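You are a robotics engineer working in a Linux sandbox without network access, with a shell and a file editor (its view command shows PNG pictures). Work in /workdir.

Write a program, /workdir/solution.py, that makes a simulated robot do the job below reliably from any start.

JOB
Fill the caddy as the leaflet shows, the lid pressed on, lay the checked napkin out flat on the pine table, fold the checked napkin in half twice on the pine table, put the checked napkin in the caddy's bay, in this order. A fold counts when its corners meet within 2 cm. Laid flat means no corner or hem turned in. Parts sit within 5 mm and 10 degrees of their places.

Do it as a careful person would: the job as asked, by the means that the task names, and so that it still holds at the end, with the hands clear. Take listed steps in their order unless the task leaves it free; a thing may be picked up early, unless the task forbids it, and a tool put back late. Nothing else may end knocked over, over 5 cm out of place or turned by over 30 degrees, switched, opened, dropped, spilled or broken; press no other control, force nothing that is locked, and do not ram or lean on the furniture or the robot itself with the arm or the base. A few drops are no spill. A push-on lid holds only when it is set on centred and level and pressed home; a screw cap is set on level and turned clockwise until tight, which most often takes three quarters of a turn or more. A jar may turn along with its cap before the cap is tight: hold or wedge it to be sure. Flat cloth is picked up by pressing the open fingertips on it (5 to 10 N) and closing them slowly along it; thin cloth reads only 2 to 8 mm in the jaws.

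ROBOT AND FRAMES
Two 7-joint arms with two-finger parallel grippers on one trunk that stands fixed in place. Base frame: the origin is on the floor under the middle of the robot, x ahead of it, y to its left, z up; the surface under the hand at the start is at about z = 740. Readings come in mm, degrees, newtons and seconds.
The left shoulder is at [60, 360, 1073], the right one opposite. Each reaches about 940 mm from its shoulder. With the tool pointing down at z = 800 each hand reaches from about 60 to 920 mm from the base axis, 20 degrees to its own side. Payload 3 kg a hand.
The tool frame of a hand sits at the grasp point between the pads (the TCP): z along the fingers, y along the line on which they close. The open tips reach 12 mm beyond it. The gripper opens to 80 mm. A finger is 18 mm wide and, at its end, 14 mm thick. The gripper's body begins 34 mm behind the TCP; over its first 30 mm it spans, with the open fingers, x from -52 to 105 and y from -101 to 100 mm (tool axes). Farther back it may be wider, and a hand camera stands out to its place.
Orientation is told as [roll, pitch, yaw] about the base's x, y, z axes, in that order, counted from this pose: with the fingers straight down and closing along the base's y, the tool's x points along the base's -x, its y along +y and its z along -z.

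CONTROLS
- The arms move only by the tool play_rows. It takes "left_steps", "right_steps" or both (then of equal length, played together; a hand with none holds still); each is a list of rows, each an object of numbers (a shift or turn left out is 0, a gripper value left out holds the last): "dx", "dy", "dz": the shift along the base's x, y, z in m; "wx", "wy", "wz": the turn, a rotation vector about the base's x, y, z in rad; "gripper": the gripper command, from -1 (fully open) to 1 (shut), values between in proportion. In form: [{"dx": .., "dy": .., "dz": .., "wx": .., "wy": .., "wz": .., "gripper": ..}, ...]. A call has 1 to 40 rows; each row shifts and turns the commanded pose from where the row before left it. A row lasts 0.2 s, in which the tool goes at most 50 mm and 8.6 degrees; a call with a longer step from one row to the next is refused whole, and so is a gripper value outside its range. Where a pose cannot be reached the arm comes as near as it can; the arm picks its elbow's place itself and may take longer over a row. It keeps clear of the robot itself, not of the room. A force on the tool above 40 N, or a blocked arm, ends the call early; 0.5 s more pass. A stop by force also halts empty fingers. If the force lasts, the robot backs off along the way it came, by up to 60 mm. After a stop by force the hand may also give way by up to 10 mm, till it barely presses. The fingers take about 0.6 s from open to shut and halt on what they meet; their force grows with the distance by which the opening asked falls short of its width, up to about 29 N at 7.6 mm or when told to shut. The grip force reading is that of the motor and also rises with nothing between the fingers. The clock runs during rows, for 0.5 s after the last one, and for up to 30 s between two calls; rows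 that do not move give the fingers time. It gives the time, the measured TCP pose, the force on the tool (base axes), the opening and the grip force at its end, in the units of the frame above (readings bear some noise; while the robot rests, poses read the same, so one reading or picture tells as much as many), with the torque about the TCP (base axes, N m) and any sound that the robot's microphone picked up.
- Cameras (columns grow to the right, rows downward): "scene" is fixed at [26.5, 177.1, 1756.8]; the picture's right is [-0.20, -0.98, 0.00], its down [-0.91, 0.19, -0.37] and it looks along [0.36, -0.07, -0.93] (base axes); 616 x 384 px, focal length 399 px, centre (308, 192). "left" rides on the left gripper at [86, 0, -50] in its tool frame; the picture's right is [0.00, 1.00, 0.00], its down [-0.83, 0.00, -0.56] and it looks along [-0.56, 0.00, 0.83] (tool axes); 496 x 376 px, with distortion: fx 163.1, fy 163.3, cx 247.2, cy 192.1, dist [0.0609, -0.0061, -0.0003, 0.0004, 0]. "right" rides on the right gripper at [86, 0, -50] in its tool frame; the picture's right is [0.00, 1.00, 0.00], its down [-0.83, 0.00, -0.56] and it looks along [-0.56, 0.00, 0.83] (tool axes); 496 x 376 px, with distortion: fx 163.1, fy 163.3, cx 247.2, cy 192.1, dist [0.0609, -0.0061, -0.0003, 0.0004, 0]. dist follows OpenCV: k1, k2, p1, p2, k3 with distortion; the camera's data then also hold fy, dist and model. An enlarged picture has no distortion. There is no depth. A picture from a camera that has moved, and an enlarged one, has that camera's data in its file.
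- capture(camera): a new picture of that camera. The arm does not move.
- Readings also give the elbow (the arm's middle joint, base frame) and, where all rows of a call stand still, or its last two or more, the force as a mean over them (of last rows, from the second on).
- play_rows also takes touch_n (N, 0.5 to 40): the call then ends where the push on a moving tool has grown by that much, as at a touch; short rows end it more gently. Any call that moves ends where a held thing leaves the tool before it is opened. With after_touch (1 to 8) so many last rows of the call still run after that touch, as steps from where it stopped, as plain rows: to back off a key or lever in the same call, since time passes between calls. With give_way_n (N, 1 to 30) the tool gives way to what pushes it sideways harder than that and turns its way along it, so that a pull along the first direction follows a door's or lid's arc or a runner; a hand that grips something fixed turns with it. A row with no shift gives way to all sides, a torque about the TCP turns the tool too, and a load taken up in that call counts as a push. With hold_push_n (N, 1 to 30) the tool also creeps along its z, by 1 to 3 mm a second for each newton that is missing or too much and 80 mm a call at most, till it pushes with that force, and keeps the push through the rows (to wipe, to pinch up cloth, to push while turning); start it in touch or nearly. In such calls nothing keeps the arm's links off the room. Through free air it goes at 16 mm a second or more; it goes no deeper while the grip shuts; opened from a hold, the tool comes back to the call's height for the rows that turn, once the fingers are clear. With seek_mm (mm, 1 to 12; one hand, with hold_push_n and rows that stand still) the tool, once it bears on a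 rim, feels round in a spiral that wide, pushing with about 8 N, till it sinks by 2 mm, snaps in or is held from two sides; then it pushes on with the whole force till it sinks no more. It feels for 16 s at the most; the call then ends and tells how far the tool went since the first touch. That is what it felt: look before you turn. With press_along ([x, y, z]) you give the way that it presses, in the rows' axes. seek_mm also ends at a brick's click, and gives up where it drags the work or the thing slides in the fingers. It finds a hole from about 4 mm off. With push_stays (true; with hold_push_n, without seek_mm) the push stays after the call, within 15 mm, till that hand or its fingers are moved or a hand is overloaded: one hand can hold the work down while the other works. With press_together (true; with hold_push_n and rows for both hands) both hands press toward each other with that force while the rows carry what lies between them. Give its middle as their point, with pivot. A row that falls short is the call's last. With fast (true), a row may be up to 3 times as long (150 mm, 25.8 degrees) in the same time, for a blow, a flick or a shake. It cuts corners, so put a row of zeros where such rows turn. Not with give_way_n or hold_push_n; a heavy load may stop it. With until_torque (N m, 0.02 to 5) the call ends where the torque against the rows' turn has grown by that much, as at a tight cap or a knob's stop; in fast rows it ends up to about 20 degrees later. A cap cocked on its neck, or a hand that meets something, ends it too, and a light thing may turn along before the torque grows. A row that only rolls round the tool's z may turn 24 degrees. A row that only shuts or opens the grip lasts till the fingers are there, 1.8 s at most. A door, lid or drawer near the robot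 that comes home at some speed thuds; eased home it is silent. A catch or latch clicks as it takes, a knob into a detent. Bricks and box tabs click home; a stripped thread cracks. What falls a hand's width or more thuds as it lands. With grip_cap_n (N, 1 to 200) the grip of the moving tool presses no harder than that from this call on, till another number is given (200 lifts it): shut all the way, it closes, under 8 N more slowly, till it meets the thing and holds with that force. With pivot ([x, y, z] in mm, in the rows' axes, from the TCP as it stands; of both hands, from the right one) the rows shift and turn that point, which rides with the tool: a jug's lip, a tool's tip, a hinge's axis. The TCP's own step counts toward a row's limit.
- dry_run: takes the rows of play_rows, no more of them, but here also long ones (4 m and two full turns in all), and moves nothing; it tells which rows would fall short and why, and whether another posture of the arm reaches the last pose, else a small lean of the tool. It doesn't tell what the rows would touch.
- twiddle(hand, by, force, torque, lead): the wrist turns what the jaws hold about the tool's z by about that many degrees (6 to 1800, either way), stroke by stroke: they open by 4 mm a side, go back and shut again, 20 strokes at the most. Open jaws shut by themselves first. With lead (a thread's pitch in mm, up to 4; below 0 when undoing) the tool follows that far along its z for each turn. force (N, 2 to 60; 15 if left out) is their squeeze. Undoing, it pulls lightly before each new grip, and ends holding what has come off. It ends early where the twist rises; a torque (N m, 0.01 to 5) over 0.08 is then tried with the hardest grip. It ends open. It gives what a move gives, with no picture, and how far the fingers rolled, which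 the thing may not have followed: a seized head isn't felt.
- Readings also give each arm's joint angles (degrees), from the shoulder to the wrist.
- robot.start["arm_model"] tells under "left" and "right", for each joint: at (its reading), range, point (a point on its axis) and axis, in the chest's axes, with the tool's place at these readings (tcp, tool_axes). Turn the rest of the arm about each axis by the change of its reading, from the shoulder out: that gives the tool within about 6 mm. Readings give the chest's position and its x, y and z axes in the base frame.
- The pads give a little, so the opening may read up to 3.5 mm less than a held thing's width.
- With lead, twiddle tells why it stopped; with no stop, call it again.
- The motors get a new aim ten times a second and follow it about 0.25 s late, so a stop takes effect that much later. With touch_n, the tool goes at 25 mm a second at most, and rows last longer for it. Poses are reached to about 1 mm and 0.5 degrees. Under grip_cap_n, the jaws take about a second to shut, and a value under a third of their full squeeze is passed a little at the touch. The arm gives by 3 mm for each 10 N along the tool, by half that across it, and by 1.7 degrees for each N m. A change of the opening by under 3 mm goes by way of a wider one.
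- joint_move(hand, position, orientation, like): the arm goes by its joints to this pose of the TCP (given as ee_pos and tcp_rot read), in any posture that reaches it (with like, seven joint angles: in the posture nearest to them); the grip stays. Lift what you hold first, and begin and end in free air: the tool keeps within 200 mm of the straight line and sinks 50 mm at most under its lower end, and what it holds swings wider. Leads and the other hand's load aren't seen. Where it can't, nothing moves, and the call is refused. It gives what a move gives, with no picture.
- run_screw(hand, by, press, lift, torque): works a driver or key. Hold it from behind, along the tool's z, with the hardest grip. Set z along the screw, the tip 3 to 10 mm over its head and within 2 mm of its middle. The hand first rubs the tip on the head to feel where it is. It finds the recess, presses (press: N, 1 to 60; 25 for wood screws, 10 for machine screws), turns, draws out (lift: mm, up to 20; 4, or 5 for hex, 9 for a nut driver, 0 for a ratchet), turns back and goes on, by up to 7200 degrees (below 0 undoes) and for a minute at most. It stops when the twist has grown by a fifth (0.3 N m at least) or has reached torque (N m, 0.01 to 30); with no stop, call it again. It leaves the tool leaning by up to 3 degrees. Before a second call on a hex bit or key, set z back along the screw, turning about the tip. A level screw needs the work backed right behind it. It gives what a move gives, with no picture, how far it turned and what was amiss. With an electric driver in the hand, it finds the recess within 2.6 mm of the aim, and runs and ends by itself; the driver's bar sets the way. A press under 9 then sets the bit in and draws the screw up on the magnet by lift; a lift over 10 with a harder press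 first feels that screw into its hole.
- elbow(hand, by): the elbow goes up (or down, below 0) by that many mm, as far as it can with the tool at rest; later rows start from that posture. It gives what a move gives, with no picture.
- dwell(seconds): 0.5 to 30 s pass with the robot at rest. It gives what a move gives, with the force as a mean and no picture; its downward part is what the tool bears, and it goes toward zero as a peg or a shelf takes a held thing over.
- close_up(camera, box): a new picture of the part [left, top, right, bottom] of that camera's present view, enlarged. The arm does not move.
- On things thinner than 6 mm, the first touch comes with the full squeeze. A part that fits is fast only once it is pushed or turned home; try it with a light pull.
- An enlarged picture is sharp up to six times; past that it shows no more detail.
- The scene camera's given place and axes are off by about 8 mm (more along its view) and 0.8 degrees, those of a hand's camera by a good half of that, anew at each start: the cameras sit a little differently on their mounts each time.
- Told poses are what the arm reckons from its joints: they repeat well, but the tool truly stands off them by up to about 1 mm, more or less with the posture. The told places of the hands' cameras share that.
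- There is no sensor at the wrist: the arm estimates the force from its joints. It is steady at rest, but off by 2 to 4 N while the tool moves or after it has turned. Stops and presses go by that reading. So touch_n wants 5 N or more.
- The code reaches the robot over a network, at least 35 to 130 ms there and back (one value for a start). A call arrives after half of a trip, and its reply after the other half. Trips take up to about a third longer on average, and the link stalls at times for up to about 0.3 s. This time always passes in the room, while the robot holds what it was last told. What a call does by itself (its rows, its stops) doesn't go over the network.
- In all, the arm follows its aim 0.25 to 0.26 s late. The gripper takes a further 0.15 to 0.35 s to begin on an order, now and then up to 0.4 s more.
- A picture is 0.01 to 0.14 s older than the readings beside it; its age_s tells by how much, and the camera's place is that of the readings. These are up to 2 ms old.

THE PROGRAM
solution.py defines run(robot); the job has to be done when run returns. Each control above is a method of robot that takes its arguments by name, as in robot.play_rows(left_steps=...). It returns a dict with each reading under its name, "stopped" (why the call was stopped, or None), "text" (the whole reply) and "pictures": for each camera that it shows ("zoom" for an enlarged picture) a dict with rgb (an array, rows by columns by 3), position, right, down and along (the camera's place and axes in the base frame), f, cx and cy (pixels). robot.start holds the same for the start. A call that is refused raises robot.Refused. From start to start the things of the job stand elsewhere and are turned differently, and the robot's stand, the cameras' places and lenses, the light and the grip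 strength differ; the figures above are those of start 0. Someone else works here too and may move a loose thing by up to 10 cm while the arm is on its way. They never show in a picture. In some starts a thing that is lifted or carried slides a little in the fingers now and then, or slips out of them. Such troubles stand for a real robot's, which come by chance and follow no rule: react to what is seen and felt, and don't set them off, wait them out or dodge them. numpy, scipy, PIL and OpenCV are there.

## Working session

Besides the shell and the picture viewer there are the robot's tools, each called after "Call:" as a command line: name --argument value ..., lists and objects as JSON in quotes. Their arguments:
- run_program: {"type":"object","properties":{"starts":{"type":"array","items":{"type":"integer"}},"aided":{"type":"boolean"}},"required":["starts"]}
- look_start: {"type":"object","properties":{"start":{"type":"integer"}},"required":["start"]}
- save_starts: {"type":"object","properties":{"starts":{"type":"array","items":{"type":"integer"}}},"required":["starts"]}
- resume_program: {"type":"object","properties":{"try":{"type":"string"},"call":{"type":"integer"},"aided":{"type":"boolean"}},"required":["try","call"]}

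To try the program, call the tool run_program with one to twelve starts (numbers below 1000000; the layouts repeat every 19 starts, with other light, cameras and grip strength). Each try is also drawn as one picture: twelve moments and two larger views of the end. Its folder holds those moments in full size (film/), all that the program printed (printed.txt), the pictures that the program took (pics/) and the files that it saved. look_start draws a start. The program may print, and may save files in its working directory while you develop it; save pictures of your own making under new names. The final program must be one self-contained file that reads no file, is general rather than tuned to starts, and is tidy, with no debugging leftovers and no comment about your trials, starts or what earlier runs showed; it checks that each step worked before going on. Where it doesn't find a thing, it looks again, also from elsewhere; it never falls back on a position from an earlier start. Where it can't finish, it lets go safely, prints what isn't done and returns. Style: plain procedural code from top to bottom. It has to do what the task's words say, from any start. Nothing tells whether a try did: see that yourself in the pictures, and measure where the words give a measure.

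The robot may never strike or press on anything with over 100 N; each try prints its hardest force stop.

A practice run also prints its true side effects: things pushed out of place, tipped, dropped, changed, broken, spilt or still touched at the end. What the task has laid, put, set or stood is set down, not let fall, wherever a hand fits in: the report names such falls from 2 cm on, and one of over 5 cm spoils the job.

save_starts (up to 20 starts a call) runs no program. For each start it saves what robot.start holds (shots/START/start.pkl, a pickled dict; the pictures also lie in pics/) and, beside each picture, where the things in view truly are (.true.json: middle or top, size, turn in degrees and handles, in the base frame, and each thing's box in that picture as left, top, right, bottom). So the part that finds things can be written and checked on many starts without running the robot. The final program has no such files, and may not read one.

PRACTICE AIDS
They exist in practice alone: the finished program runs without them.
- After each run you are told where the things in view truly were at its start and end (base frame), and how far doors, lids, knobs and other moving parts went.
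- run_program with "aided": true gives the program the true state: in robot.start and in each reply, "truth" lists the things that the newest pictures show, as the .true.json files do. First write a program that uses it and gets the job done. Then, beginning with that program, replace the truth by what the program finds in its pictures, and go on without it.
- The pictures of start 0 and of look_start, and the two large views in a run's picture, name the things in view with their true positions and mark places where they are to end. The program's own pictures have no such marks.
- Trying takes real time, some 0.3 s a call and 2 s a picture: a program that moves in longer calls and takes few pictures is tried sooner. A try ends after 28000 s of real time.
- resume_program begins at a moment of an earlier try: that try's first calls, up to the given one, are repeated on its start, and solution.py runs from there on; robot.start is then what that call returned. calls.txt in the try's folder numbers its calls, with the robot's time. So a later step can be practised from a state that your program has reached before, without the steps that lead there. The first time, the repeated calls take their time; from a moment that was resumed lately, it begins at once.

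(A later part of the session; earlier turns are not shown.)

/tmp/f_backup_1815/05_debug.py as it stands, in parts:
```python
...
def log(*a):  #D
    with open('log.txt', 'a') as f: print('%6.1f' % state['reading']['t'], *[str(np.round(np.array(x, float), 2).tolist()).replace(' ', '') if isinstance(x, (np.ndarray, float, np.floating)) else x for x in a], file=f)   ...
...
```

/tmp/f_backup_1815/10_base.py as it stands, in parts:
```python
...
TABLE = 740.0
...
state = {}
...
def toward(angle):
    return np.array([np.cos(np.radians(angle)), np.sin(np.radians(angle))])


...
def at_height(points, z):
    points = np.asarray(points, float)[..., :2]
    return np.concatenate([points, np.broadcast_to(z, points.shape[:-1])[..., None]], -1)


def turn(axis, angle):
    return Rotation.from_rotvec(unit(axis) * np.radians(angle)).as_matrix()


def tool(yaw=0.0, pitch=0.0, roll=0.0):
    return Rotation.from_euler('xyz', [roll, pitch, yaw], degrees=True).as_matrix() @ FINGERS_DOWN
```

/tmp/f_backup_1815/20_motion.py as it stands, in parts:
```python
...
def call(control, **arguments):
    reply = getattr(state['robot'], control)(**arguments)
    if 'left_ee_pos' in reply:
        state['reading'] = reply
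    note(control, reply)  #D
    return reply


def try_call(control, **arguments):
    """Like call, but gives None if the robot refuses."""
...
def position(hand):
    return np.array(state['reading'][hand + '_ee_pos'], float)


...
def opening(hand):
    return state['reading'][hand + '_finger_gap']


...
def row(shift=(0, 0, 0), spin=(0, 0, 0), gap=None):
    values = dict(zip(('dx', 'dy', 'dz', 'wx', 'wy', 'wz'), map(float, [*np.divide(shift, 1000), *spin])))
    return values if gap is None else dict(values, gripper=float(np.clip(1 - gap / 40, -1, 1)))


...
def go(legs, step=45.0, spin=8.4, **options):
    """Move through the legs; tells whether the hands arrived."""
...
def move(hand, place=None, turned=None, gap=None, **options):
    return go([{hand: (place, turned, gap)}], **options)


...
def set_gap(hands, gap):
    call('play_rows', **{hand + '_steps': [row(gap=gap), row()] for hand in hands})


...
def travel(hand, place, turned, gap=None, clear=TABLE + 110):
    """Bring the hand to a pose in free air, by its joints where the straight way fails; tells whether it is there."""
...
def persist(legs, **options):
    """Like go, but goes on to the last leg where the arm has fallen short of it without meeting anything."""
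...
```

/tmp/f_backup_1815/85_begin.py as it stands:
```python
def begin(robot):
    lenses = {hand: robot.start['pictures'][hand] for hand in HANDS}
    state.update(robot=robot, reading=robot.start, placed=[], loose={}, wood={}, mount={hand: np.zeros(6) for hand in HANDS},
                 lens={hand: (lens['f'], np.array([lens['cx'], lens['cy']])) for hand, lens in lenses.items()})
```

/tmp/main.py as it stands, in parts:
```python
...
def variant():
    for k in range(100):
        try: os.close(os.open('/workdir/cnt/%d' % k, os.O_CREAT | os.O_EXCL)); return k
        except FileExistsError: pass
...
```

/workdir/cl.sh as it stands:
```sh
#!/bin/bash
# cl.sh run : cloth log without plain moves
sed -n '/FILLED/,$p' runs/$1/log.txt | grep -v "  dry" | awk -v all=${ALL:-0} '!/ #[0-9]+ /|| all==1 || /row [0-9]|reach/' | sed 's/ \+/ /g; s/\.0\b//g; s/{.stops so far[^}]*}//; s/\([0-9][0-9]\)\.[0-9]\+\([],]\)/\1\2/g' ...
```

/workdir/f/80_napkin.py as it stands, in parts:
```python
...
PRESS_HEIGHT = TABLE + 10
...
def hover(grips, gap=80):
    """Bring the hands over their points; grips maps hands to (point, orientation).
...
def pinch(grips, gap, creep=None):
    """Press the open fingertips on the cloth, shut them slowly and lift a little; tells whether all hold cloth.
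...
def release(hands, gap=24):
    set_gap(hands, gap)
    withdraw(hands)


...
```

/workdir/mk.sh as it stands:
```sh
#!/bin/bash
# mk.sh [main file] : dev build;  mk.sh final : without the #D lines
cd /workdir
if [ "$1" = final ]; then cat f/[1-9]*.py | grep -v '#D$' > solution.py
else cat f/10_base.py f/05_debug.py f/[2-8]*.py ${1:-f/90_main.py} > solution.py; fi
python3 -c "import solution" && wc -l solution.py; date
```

View /workdir/v/a.png

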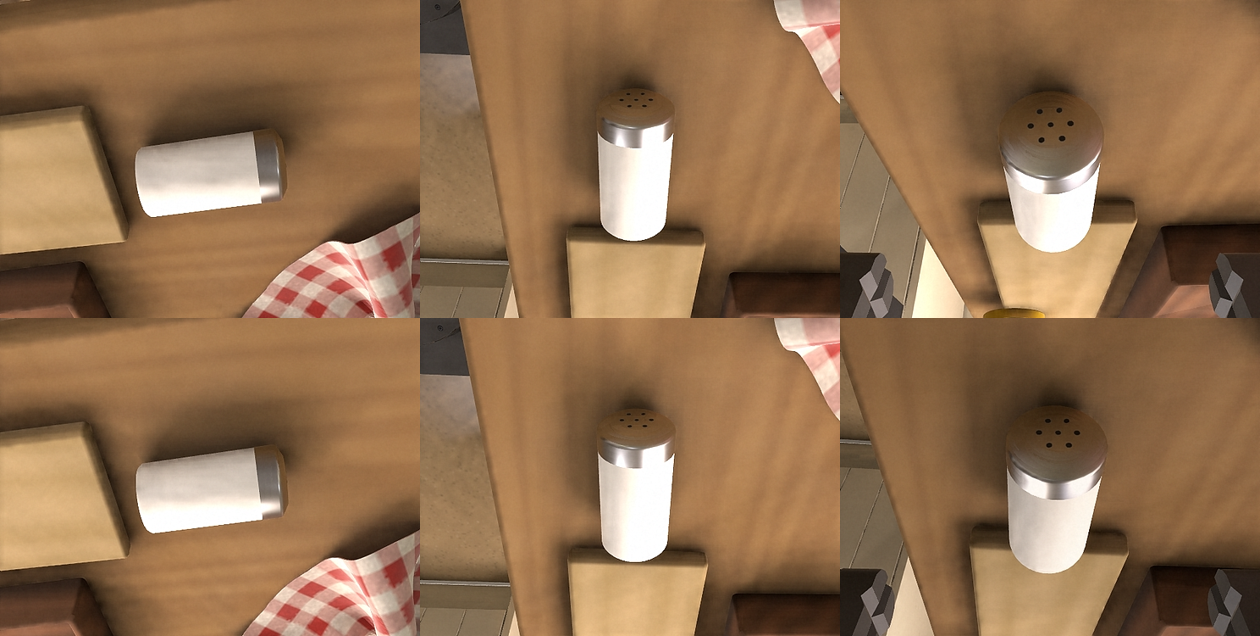

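```bash
cd /workdir && ALL=1 W=260 ./cl.sh 062_start103 | awk '$1>690 && $1<760' | head -40;  ALL=1 W=260 ./cl.sh 062_start95 | awk '$1>400 && $1<450' | head -30
```

```text
 691.8 #469 L[455,218,820][-0.2,6.4,-19] F[0.5,-2.3,-2] g0 j-31,17,46 
 693 #470 L[350,256,804][-0.3,6.2,-19] F[2.8,-2.1,-0.9] g0 j-39,5,53 
 694.8 #471 L[350,256,764][0.2,6.9,-19] F[1.5,-2.2,-0.3] g0 j-23,17,30 
 697.2 #472 L[351,256,755][0.6,6.7,-19] F[0.4,-1.2,1.6] g0 j-19,19,26 row 8 (left hand): force passed its limit at 40 N (the readings are from after the stop) 
 697.2 press -1.36
 698.6 #473 
 698.6 press -0.3
 700.4 #474 L[352,316,754][0.7,6,-19] F[2.7,-7.6,21] g0 j-24,18,19 
 702.1 #475 L[351,319,843][0.3,6.7,-19] F[1.1,-1.7,-2.2] g0 j-36,-13,52 
 704.1 #476 L[490,339,1039][0.3,14,0.1] F[0,-2.9,-1] g80 j-47,-13,47 
 704.1 TRUE look [[598,298,744],[396,414,782],[503,400,744],[344,298,748]] 0.4 786
 704.1 corners 600,296>160:94/11 317,344>-14:57/10 343,294>74:61/01 389,473>-80:35/01
 704.1 pairs 8n:463,470-343,294 7n:500,455-317,344 4n:387,466-408,254
 708.9 #483 L[518,-115,1013][-0.1,3.2,-46] F[1.4,0,-2.2] g80 j1,37,56 
 708.9 confirm [0.04,-0.03,-0.05] 0.65
 713.4 #485 L[466,462,819][0.1,0,14] F[1.4,-4.2,-1.6] g80 j-56,14,37 
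 714.4 #486 L[400,447,808][0,-0.1,14] F[1.7,-5,-1.2] g80 j-58,8,37 
 716.4 #487 L[401,447,763][0.1,-0.2,14] F[2,-4.2,-2.5] g41.9 j-40,18,14 
 718.6 #488 L[401,447,755][-0.5,-0.3,14] F[2.1,-5.1,14] g42.1 j-38,20,11 
 718.6 press 2.6
 720 #489 
 720 press 0.3
 725.3 #490 L[401,447,756][0,0.2,14] F[1.8,-4,3.9] g4.2 j-41,20,14 
 726.4 #491 
 727.4 #492 L[401,447,768][0,0.3,14] F[1.7,-4.4,-1.5] g3.6 j-45,18,19 
 727.4 pinch 3.6
 736.1 #493 L[452,478,784][-0.2,-0.1,-40] F[0.5,0.3,-0.6] g3.8 j-52,19,27 
 737.1 #494 L[427,515,759][-0.1,0,-40] F[3.1,-0.3,1.4] g3.8 j-53,23,21 
 738.5 #495 L[426,515,759][-0.1,-0.2,-40] F[1.7,0.1,0.1] g23.8 j-53,23,20 
 740.2 #496 L[426,515,849][-0.2,-0.3,-40] F[1.6,-0.5,-0.5] g23.8 j-76,3,51 
 742.3 #497 L[571,344,1038][0.1,15,-0.1] F[1.3,-2.3,-3.1] g80 j-63,11,67 
 742.3 TRUE look [[505,307,748],[410,534,774],[507,505,750],[437,319,742]] 0.33 790
 742.3 corners 449,264>73:93/01 582,339>161:93/10 508,510>-171:82/00
 742.3 pairs 48n:384,550-449,264 10n:385,552-450,272 8n:508,510-391,406
 745.8 #503 L[422,572,820][0,0.2,-47] F[1,-0.7,0] g80 j-75,14,39 
 746.7 #504 L[383,551,813][0.1,0.2,-47] F[0.4,-0.4,-1.9] g80 j-77,10,40 
 746.7 still left 0 0
 748.7 #506 L[384,551,812][0,0.2,-46] F[0.6,-0.2,-1.9] g24.4 j-77,10,40 R[400,-539,1050][-0.1,-0.2,-10] F[0,-0.2,0.7] g24.4 j0,-30,-27 
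 750.5 #507 L[383,551,849][0,0.1,-46] F[2.3,-1.1,-1.5] g24.4 j-85,0,55 R[400,-539,1070][-0.1,-0.2,-10] F[-0.5,0,0.6] g24.4 j0,-32,-26 
 752 #508 R[399,-540,1050][0,0,-9.9] F[-0.2,-0.7,1.4] g79.7 j0,-30,-26 
 400.7 #292 L[600,290,763][0.2,3.9,-7.4] F[0,-0.3,0.4] g0 j-21,37,26 
 402.8 #293 L[601,290,754][0.1,3.6,-7.4] F[0.2,-1.2,8.4] g0 j-20,38,25 
 402.8 press 1.4
 404.2 #294 
 404.2 press 0.1
 408.9 #295 L[366,348,754][0.1,3,-7.4] F[5.9,-3.5,19] g0 j-18,17,8 
 410.5 #296 L[363,349,842][0.1,3.8,-7.5] F[0.7,-1.1,1.5] g0 j-36,-10,45 
 411.5 #297 L[363,349,863][0.2,3.8,-7.4] F[0.9,-0.1,0.7] g0 j-33,-16,42 
 413.2 #298 L[539,418,1040][0.3,15,0.4] F[1.3,-0.7,1.7] g79.8 j-45,0,39 
 413.2 TRUE look [[384,363,780],[334,355,742],[378,428,747],[477,597,745]] 0.37 780
 413.2 corners 280,379>3:71/01 321,322>82:39/11 458,640>-79:40/00
 413.2 pairs 30n:463,635-280,379 11n:450,629-286,378
 417.2 #304 L[463,635,820][-0.3,0.1,-95] F[2.4,1.8,1.7] g79.8 j-62,20,25 
 417.2 still left 90 [2.83,3.61,5.91]
 422.3 #306 R[290,310,874][-0.2,0.1,2.4] F[-0.9,-1.1,0.9] g79.8 j44,47,34 {'right hand out of reach, approached as far as the arm can': 'row 21 (row 21: the arm would meet the other arm; short by 28 mm and 0 degrees)', 'stops so far': '17, the hardest at 40 N'
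 423.2 #307 R[290,311,960][-0.1,0.1,2.4] F[-1.3,0.2,-0.2] g79.8 j41,41,39 
 423.2 joint move right [280,379,820]
 423.2 refused joint_move it found no way there; nothing moved
 424.8 #308 L[463,635,819][-0.4,0.1,-95] F[0.4,4.3,1.5] g24.3 j-62,20,25 R[290,310,960][-0.1,0.1,2.4] F[-1.6,-0.5,-0.4] g24 j41,41,39 
 426.3 #309 L[463,635,850][-0.4,0.1,-95] F[2.5,1.3,1.5] g24.3 j-44,13,9 R[289,310,980][-0.1,0.1,2.4] F[-1.1,-0.8,-0.1] g24 j41,40,39 
 430.9 #310 R[400,-539,1050][0.3,-0.1,-10] F[-1.8,0.6,0.1] g80.1 j-15,-27,-11 
 433.8 #311 L[449,458,1038][0.2,14,0.1] F[0.8,0.1,1.6] g79.8 j-31,-15,18 
 433.8 TRUE look [[384,363,780],[334,355,742],[378,428,747],[477,597,745]] 0.37 780
 433.8 corners 281,380>0:66/01 327,319>82:27/11 461,636>-80:44/00 365,324>105:38/10
 433.8 pairs 26n:465,635-281,380 11n:452,629-290,378
 438.3 #318 L[465,635,819][0,-0.1,-95] F[3.1,-1.3,1.5] g79.8 j-42,18,7 
 438.3 still left 92 [2.24,2.83,5]
 443.3 #320 R[291,300,876][-0.2,-0.1,-0.9] F[-1.1,-0.9,-1] g80.1 j43,45,34 {'right hand out of reach, approached as far as the arm can': 'row 21 (row 21: the arm would meet the other arm; short by 39 mm and 0 degrees)', 'stops so far': '17, the hardest at 40 N
 444.3 #321 R[292,300,960][0,-0.2,-0.6] F[-0.5,0.2,0.1] g80.1 j39,39,39 
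 444.3 joint move right [281,380,820]
```

View /workdir/start0/pics/000_scene.png

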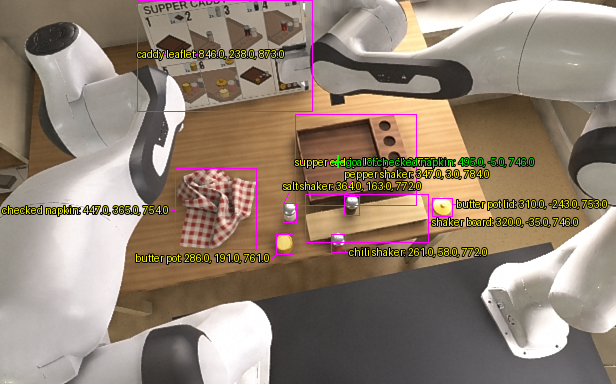

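```bash
cd /workdir && cat rs.py x13.py; sed -n '/^def press_on/,/^def holds_cloth/p;/^def pinch_edges/,/^# ---/p' /tmp/f_backup_1640/80_napkin.py; ALL=1 W=230 ./cl.sh 062_start103 | awk '$1>270 && $1<312' | head -50
```

```text
import pickle, os
V = {}
def restore_state(robot, path):
    state.update(pickle.load(open('/workdir/runs/' + path, 'rb'))['state']); state.update(robot=robot, reading=robot.start)
    for v in state.get('survey', []): v['colour'] = np.log(cv2.GaussianBlur(v['rgb'].astype(np.float32), (0, 0), 0.7) + 8)
def variant():
    for k in range(100):
        try: os.close(os.open('/workdir/cnt/%d' % k, os.O_CREAT | os.O_EXCL)); return k
        except FileExistsError: pass
def run(robot):
    try: experiment(robot)
    except Exception:
        import traceback; log('CRASH', traceback.format_exc()); print('CRASH', traceback.format_exc()[-200:])
def truth_corner():
    call('close_up', camera='left', box=[60, 60, 436, 345])
    c = np.array(state['truth']['checked napkin']['own_corners']); return c[np.argmax(c[:, 1] - c[:, 0])][:2]
def trial(k, point, yaw, creep, tag):
    global press_depth
    lean = {3: 15, 4: -15, 9: 15}.get(k, 0)
    turned = tool(yaw, lean)
    grips = {'left': (point - 12 * turned[:2, 2], turned)}
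    hover(grips)
    if k == 5: call('elbow', hand='left', by=-120)
    if k == 6: press_depth = lambda hand: 0.6
    gap = 34 if creep else 42
    step = at_height(1.9 * toward(yaw + 90) * creep, 0)
    t0, n0 = state['reading']['t'], V.get('stops', 0)
    if k in (0, 3, 4, 5, 6):
        pinch(grips, gap, {'left': step[:2]})
    elif k == 7:
        press_on(grips, gap)
        for _ in range(8): log('F', call('dwell', seconds=0.5)['left_contact_force'], position('left'))
    else:
        force = {1: 6, 2: 10, 8: 4, 9: 6, 10: 6, 11: 8}[k]
        persist([{'left': (at_height(grips['left'][0], TABLE + h), turned, gap)} for h in (45, 24, 24, 24)], step=20)
        go([{'left': (at_height(grips['left'][0], PRESS_HEIGHT + 5),)}] + [{'left': ()}] * 2, step=3)
        widths = [*np.linspace(gap, 0, int(gap / 4 + 0.5) + 1)[1:], 0]
        rows = [row(step, gap=w) for w in widths]
        if k >= 10:
            call('play_rows', left_steps=[row()] * 6 + rows, hold_push_n=force)
        else:
            call('play_rows', left_steps=[row()] * 6, hold_push_n=force)
            call('play_rows', left_steps=rows, hold_push_n=force)
        set_gap(['left'], 0)
        move('left', at_height(position('left'), PRESS_HEIGHT + 20), step=10)
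    log('RESULT', k, tag, 'gap', opening('left'), 'time', state['reading']['t'] - t0, state['reading'].get('stops so far'))
    release(['left'])
def experiment(robot):
    begin(robot); state['truth'] = {t['name']: t for t in robot.start['truth']}
    k = variant()
    travel('left', np.array([450, 400, 950.]), tool(-30), 80)
    tip = truth_corner()
    trial(k, np.array([300., 570]), -50, 1, 'bare')
    trial(k, tip + 14 * toward(-55), -55, 0, 'corner')
    trial(k, np.array([315., 580]), -50, 1, 'bare')
    trial(k, tip + 55 * toward(-55), -90, 1, 'cloth')
def press_on(grips, gap):
    """Set the fingertips down on the cloth; gives the heights at which the hands then aim, or None."""
    if not persist([{hand: (at_height(point, TABLE + height), turned, gap) for hand, (point, turned) in grips.items()}
                    for height in (45, 24, 24, 24, 24)], step=20):
        return None
    aims = {hand: PRESS_HEIGHT + 3 - press_depth(hand) for hand in grips}
    go([{hand: (at_height(point, aims[hand]),) for hand, (point, _) in grips.items()}] + [dict.fromkeys(grips, ())] * 3, step=3)
    for _ in range(4):
        if state['reading']['stopped']:
            aims = {hand: position(hand)[2] for hand in grips}
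        changes = {hand: position(hand)[2] - press_depth(hand) - aims[hand] for hand in grips}
        log('   press', *changes.values())  #D
        if all(-0.4 < change < 0.8 for change in changes.values()):
            break
        call('play_rows', **{hand + '_steps': [row(changes[hand] * UP)] + [row()] * 3 for hand in grips})
        aims = {hand: aims[hand] + changes[hand] for hand in grips}
    return aims if max(aims.values()) < PRESS_HEIGHT + 20 else None


def pinch(grips, gap, creep=None):
    """Press the open fingertips on the cloth, shut them slowly and lift a little; tells whether all hold cloth.

    A hand that is given a direction to creep in goes that way as it shuts, so that its leading finger stays put."""
    aims = press_on(grips, gap)
    if aims is None:
        return False
    for hand in sorted(grips, reverse=True):
        aim = at_height(position(hand), aims[hand])
        for width in np.linspace(gap, 0, int(gap // 7) + 1)[1:]:
            for _ in range(3):
                target = at_height(grips[hand][0] + (creep[hand] * (gap - width) / 2 if creep else 0), aim[2])
                if not call('play_rows', **{hand + '_steps': [row(target - aim), row(gap=width)]})['stopped']:
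                    aim = target
                    break
                call('play_rows', **{hand + '_steps': [row(-0.6 * press_depth(hand) * UP)]})
                aim = position(hand)
    go([{hand: (at_height(position(hand), max(PRESS_HEIGHT + 20, aims[hand] + 15)),) for hand in grips}], step=10)
    log('pinch', *[opening(hand) for hand in grips])  #D
    return holds_cloth(grips)


def holds_cloth(hands):
def pinch_edges(edges, bite):
    return pinch(edge_grips(edges, bite), bite + 12, creep={hand: edges[hand][1] for hand in edges})


# ---------------------------------------------------------------- laying the napkin out
 275.2 #187 L[471,446,819][2.2,0,-84] F[-1.9,-0.4,0.3] g80 j4,10,-13 
 277.2 #188 L[382,430,804][2.2,0,-84] F[-0.1,1.2,0.3] g80 j2,5,-11 
 281.3 #189 R[405,127,820][-1.7,0.1,95] F[0.3,-0.4,-1.1] g80 j49,30,5 
 281.3 still left 109 [1,1,2.01]
 281.3 still right 107 [2,3,6]
 281.3 hems left [376,439] [-0.72,-0.41]
 281.3 hems right [400,118] [-0.44,2.14]
 284.7 #194 L[380,428,763][2.1,-0.2,-85] F[0.6,1.9,0.3] g33.9 j-12,16,7 R[404,129,764][-2.2,-0.1,94] F[2.1,1.3,-1.9] g34.5 j50,37,3 
 286.9 #195 L[382,429,753][1.9,-0.2,-85] F[-0.6,1.9,7.9] g33.9 j-14,19,8 R[404,130,753][-1.9,-0.1,95] F[0.4,-2.4,7.8] g34.6 j50,39,3 
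 286.9 press 0.49 0.8
 288.4 #196 L[388,429,753][1.9,0.1,-85] F[-0.6,1.8,4.8] g14.4 j-11,19,6 R[410,130,753][-2,-0.1,94] F[1.9,0.1,-0.1] g15 j50,39,3 row 5 (left hand): force passed its limit at 40 N (the readings are from after the stop) 
 288.4 press -1.52 -2.4
 290.3 #197 L[388,429,753][2.2,0.1,-85] F[-0.2,1.4,8.2] g15.6 j-12,19,7 
 290.3 press -0.1 -0.1
 291.4 #198 L[391,430,754][2.4,0.1,-85] F[-0.3,1.4,3.2] g3.9 j-12,19,7 R[412,132,754][-2,-0.1,94] F[1.3,0.5,-1.5] g2 j50,39,3 row 3 (left hand): force passed its limit at 40 N (the readings are from after the stop) 
 291.4 press -1.54 -2.4
 292.8 #199 R[413,132,753][-2.1,-0.1,94] F[0.5,0.1,3.5] g3.6 j50,39,3 
 292.8 press 0.01 -0.5
 294.6 #200 row 4 (left hand): force passed its limit at 40 N (the readings are from after the stop) 
 294.6 press -1.53 -2.4
 296.6 #201 row 4 (left hand): force passed its limit at 40 N (the readings are from after the stop) 
 296.6 press -1.53 -2.4
 298 #202 
 298.9 #203 L[391,430,754][2.1,0,-85] F[1.7,1.5,2.7] g0 j-11,19,6 R[415,134,753][-2.1,-0.2,94] F[2.3,-0.4,-0.6] g2 j50,40,4 row 2 (left hand): force passed its limit at 40 N (the readings are from after the stop) 
 298.9 press -1.54 -2.4
 300.3 #204 
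 300.3 press -0.1 -0.4
 301.4 #205 L[393,430,754][2.1,0,-85] F[-0.7,2.3,2.1] g0 j-11,19,6 row 2 (left hand): force passed its limit at 40 N (the readings are from after the stop) 
 301.4 press -1.55 -2.4
 302.8 #206 row 4 (left hand): force passed its limit at 40 N (the readings are from after the stop) 
 302.8 press -1.55 -2.4
 304.2 #207 
 304.2 press 0.2 0
 305.2 #208 L[393,430,754][2.1,0,-85] F[0.5,-0.6,0.9] g0 j-11,19,6 row 2 (left hand): force passed its limit at 40 N (the readings are from after the stop) 
 305.2 press -1.55 -2.4
 306.4 #209 row 3 (left hand): force passed its limit at 40 N (the readings are from after the stop) 
 306.4 press -1.56 -2.4
 307.8 #210 
 307.8 press 0.5 -0.1
 309.5 #211 L[398,431,754][2.2,0,-85] F[-0.2,1.4,2.4] g0 j-10,19,5 R[421,139,753][-2.2,-0.2,94] F[1.7,-0.1,3.1] g2 j49,41,4 
 310.5 #212 
 311.5 #213 L[398,431,769][2.3,0,-85] F[0.2,1.9,1.5] g0 j-6,15,1 R[422,139,769][-2.1,-0.2,94] F[1.9,-1.6,-1.9] g2 j49,38,4 
 311.5 pinch 0 2
```

```bash
cd /workdir && cat > x14.py <<'E'
def truth_corner():
    call('close_up', camera='left', box=[60, 60, 436, 345])
    c = np.array(state['truth']['checked napkin']['own_corners']); return c[np.argmax(c[:, 1] - c[:, 0])][:2]
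VAR = {0: (0, 0, 0), 1: (15, 0, 0), 2: (-15, 0, 0), 3: (25, 0, 0), 4: (0, 6, 0), 5: (15, 6, 0), 6: (25, 6, 0), 7: (15, 3, 0), 8: (0, 0, -200),
       9: (15, 6, -200), 10: (0, 3, 0), 11: (-15, 6, 0)}
def stops():
    return int(str(state['reading'].get('stops so far', '0,')).split(',')[0])
def trial(k, point, yaw, creep, tag):
    lean, force, elbow = VAR[k]
    turned = tool(yaw, lean)
    if creep: turned = turn(at_height(toward(yaw + 180), 0), -2) @ turned
    grips = {'left': (point - 12 * turned[:2, 2], turned)}
    hover(grips)
    if elbow: try_call('elbow', hand='left', by=elbow)
    gap = 34 if creep else 42
    step = at_height(1.9 * toward(yaw + 90) * creep, 0)
    t0, n0 = state['reading']['t'], stops()
    if not force:
        pinch(grips, gap, {'left': step[:2]})
    else:
        persist([{'left': (at_height(grips['left'][0], TABLE + h), turned, gap)} for h in (45, 24, 24, 24)], step=20)
        go([{'left': (at_height(grips['left'][0], PRESS_HEIGHT + 5 + abs(lean) / 10),)}] + [{'left': ()}] * 2, step=3)
        call('play_rows', left_steps=[row()] * 6, hold_push_n=force)
        for _ in range(3):
            gap = opening('left')
            widths = [*np.linspace(gap, 0, int(gap / 4 + 0.5) + 1)[1:], 0]
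            if not call('play_rows', left_steps=[row(step, gap=w) for w in widths], hold_push_n=force)['stopped']: break
        set_gap(['left'], 0)
        move('left', at_height(position('left'), PRESS_HEIGHT + 20), step=10)
    log('RESULT', k, tag, 'gap', opening('left'), 'time', state['reading']['t'] - t0, 'stops', stops() - n0)
    if tag != 'bare': move('left', at_height(position('left'), PRESS_HEIGHT + 6), step=10)
    release(['left'], 30)
def experiment(robot):
    begin(robot); state['truth'] = {t['name']: t for t in robot.start['truth']}
    k = variant()
    travel('left', np.array([450, 400, 950.]), tool(-30), 80)
    tip = truth_corner()
    trial(k, np.array([300., 570]), -50, 1, 'bare')
    trial(k, tip + 14 * toward(-55), -55, 0, 'corner')
    trial(k, np.array([300., 555]), -40, 1, 'bare')
    trial(k, tip + 55 * toward(-55), -90, 1, 'cloth')
    trial(k, np.array([290., 585]), -20, 0, 'bare')
    trial(k, tip + 62 * toward(-80), -60, 1, 'cloth')
    trial(k, np.array([310., 575]), -55, 1, 'bare')
E
rm -f cnt/*; cat rs.py x14.py > /tmp/main.py; ./mk.sh /tmp/main.py; grep -h RESULT runs/063_start0/log.txt; grep -h "#[0-9]* L" runs/063_start0/log.txt | sed -n '12,20p' | cut -c1-150
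```

```text
1825 solution.py
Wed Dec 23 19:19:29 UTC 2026
  13.9 RESULT 1 bare gap 0.0 time 8.9 1, the hardest at 40 N
  32.5 RESULT 1 corner gap 0.0 time 12.5 1, the hardest at 40 N
  50.1 RESULT 1 bare gap 0.0 time 10.0 2, the hardest at 40 N
  68.1 RESULT 1 cloth gap 0.0 time 10.7 2, the hardest at 40 N
  18.7    #13 L[461.0,484.9,819.9][-0.1,-0.1,-55.1] F[-1.3,1.7,1.8] g79.8 j3,11,-18  {'stops so far': '1, the hardest at 40 N'}
  20.0    #14 L[346.3,448.8,804.6][0.2,-0.1,-55.0] F[-1.3,2.0,2.7] g79.8 j5,2,-19  {'stops so far': '1, the hardest at 40 N'}
  21.6    #15 L[347.2,450.5,763.9][-0.2,0.1,-55.0] F[-0.1,3.0,0.7] g41.8 j-14,14,5  {'stops so far': '1, the hardest at 40 N'}
  23.2    #16 L[347.3,448.9,755.4][-0.2,0.1,-55.0] F[-1.6,3.7,1.5] g41.8 j-17,17,8  {'stops so far': '1, the hardest at 40 N'}
  25.0    #17 L[346.8,449.4,753.3][-0.4,0.1,-55.0] F[-1.3,2.5,3.0] g41.8 j-18,17,9  {'stops so far': '1, the hardest at 40 N'}
  30.4    #18 L[346.5,448.9,753.4][0.0,-0.1,-55.1] F[-0.4,1.0,5.7] g0.0 j-19,17,10  {'stops so far': '1, the hardest at 40 N'}
  32.5    #20 L[346.3,449.5,769.4][0.0,-0.1,-55.1] F[-2.2,3.5,0.0] g0.0 j-13,12,5  {'stops so far': '1, the hardest at 40 N'}
  33.9    #21 L[346.5,449.5,769.5][0.0,-0.1,-55.1] F[-2.8,2.9,0.4] g23.9 j-13,12,4  {'stops so far': '1, the hardest at 40 N'}
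  35.5    #22 L[346.3,449.5,850.1][0.0,0.0,-55.1] F[-0.8,2.5,-0.2] g23.9 j6,-12,-30  {'stops so far': '1, the hardest at 40 N'}
```

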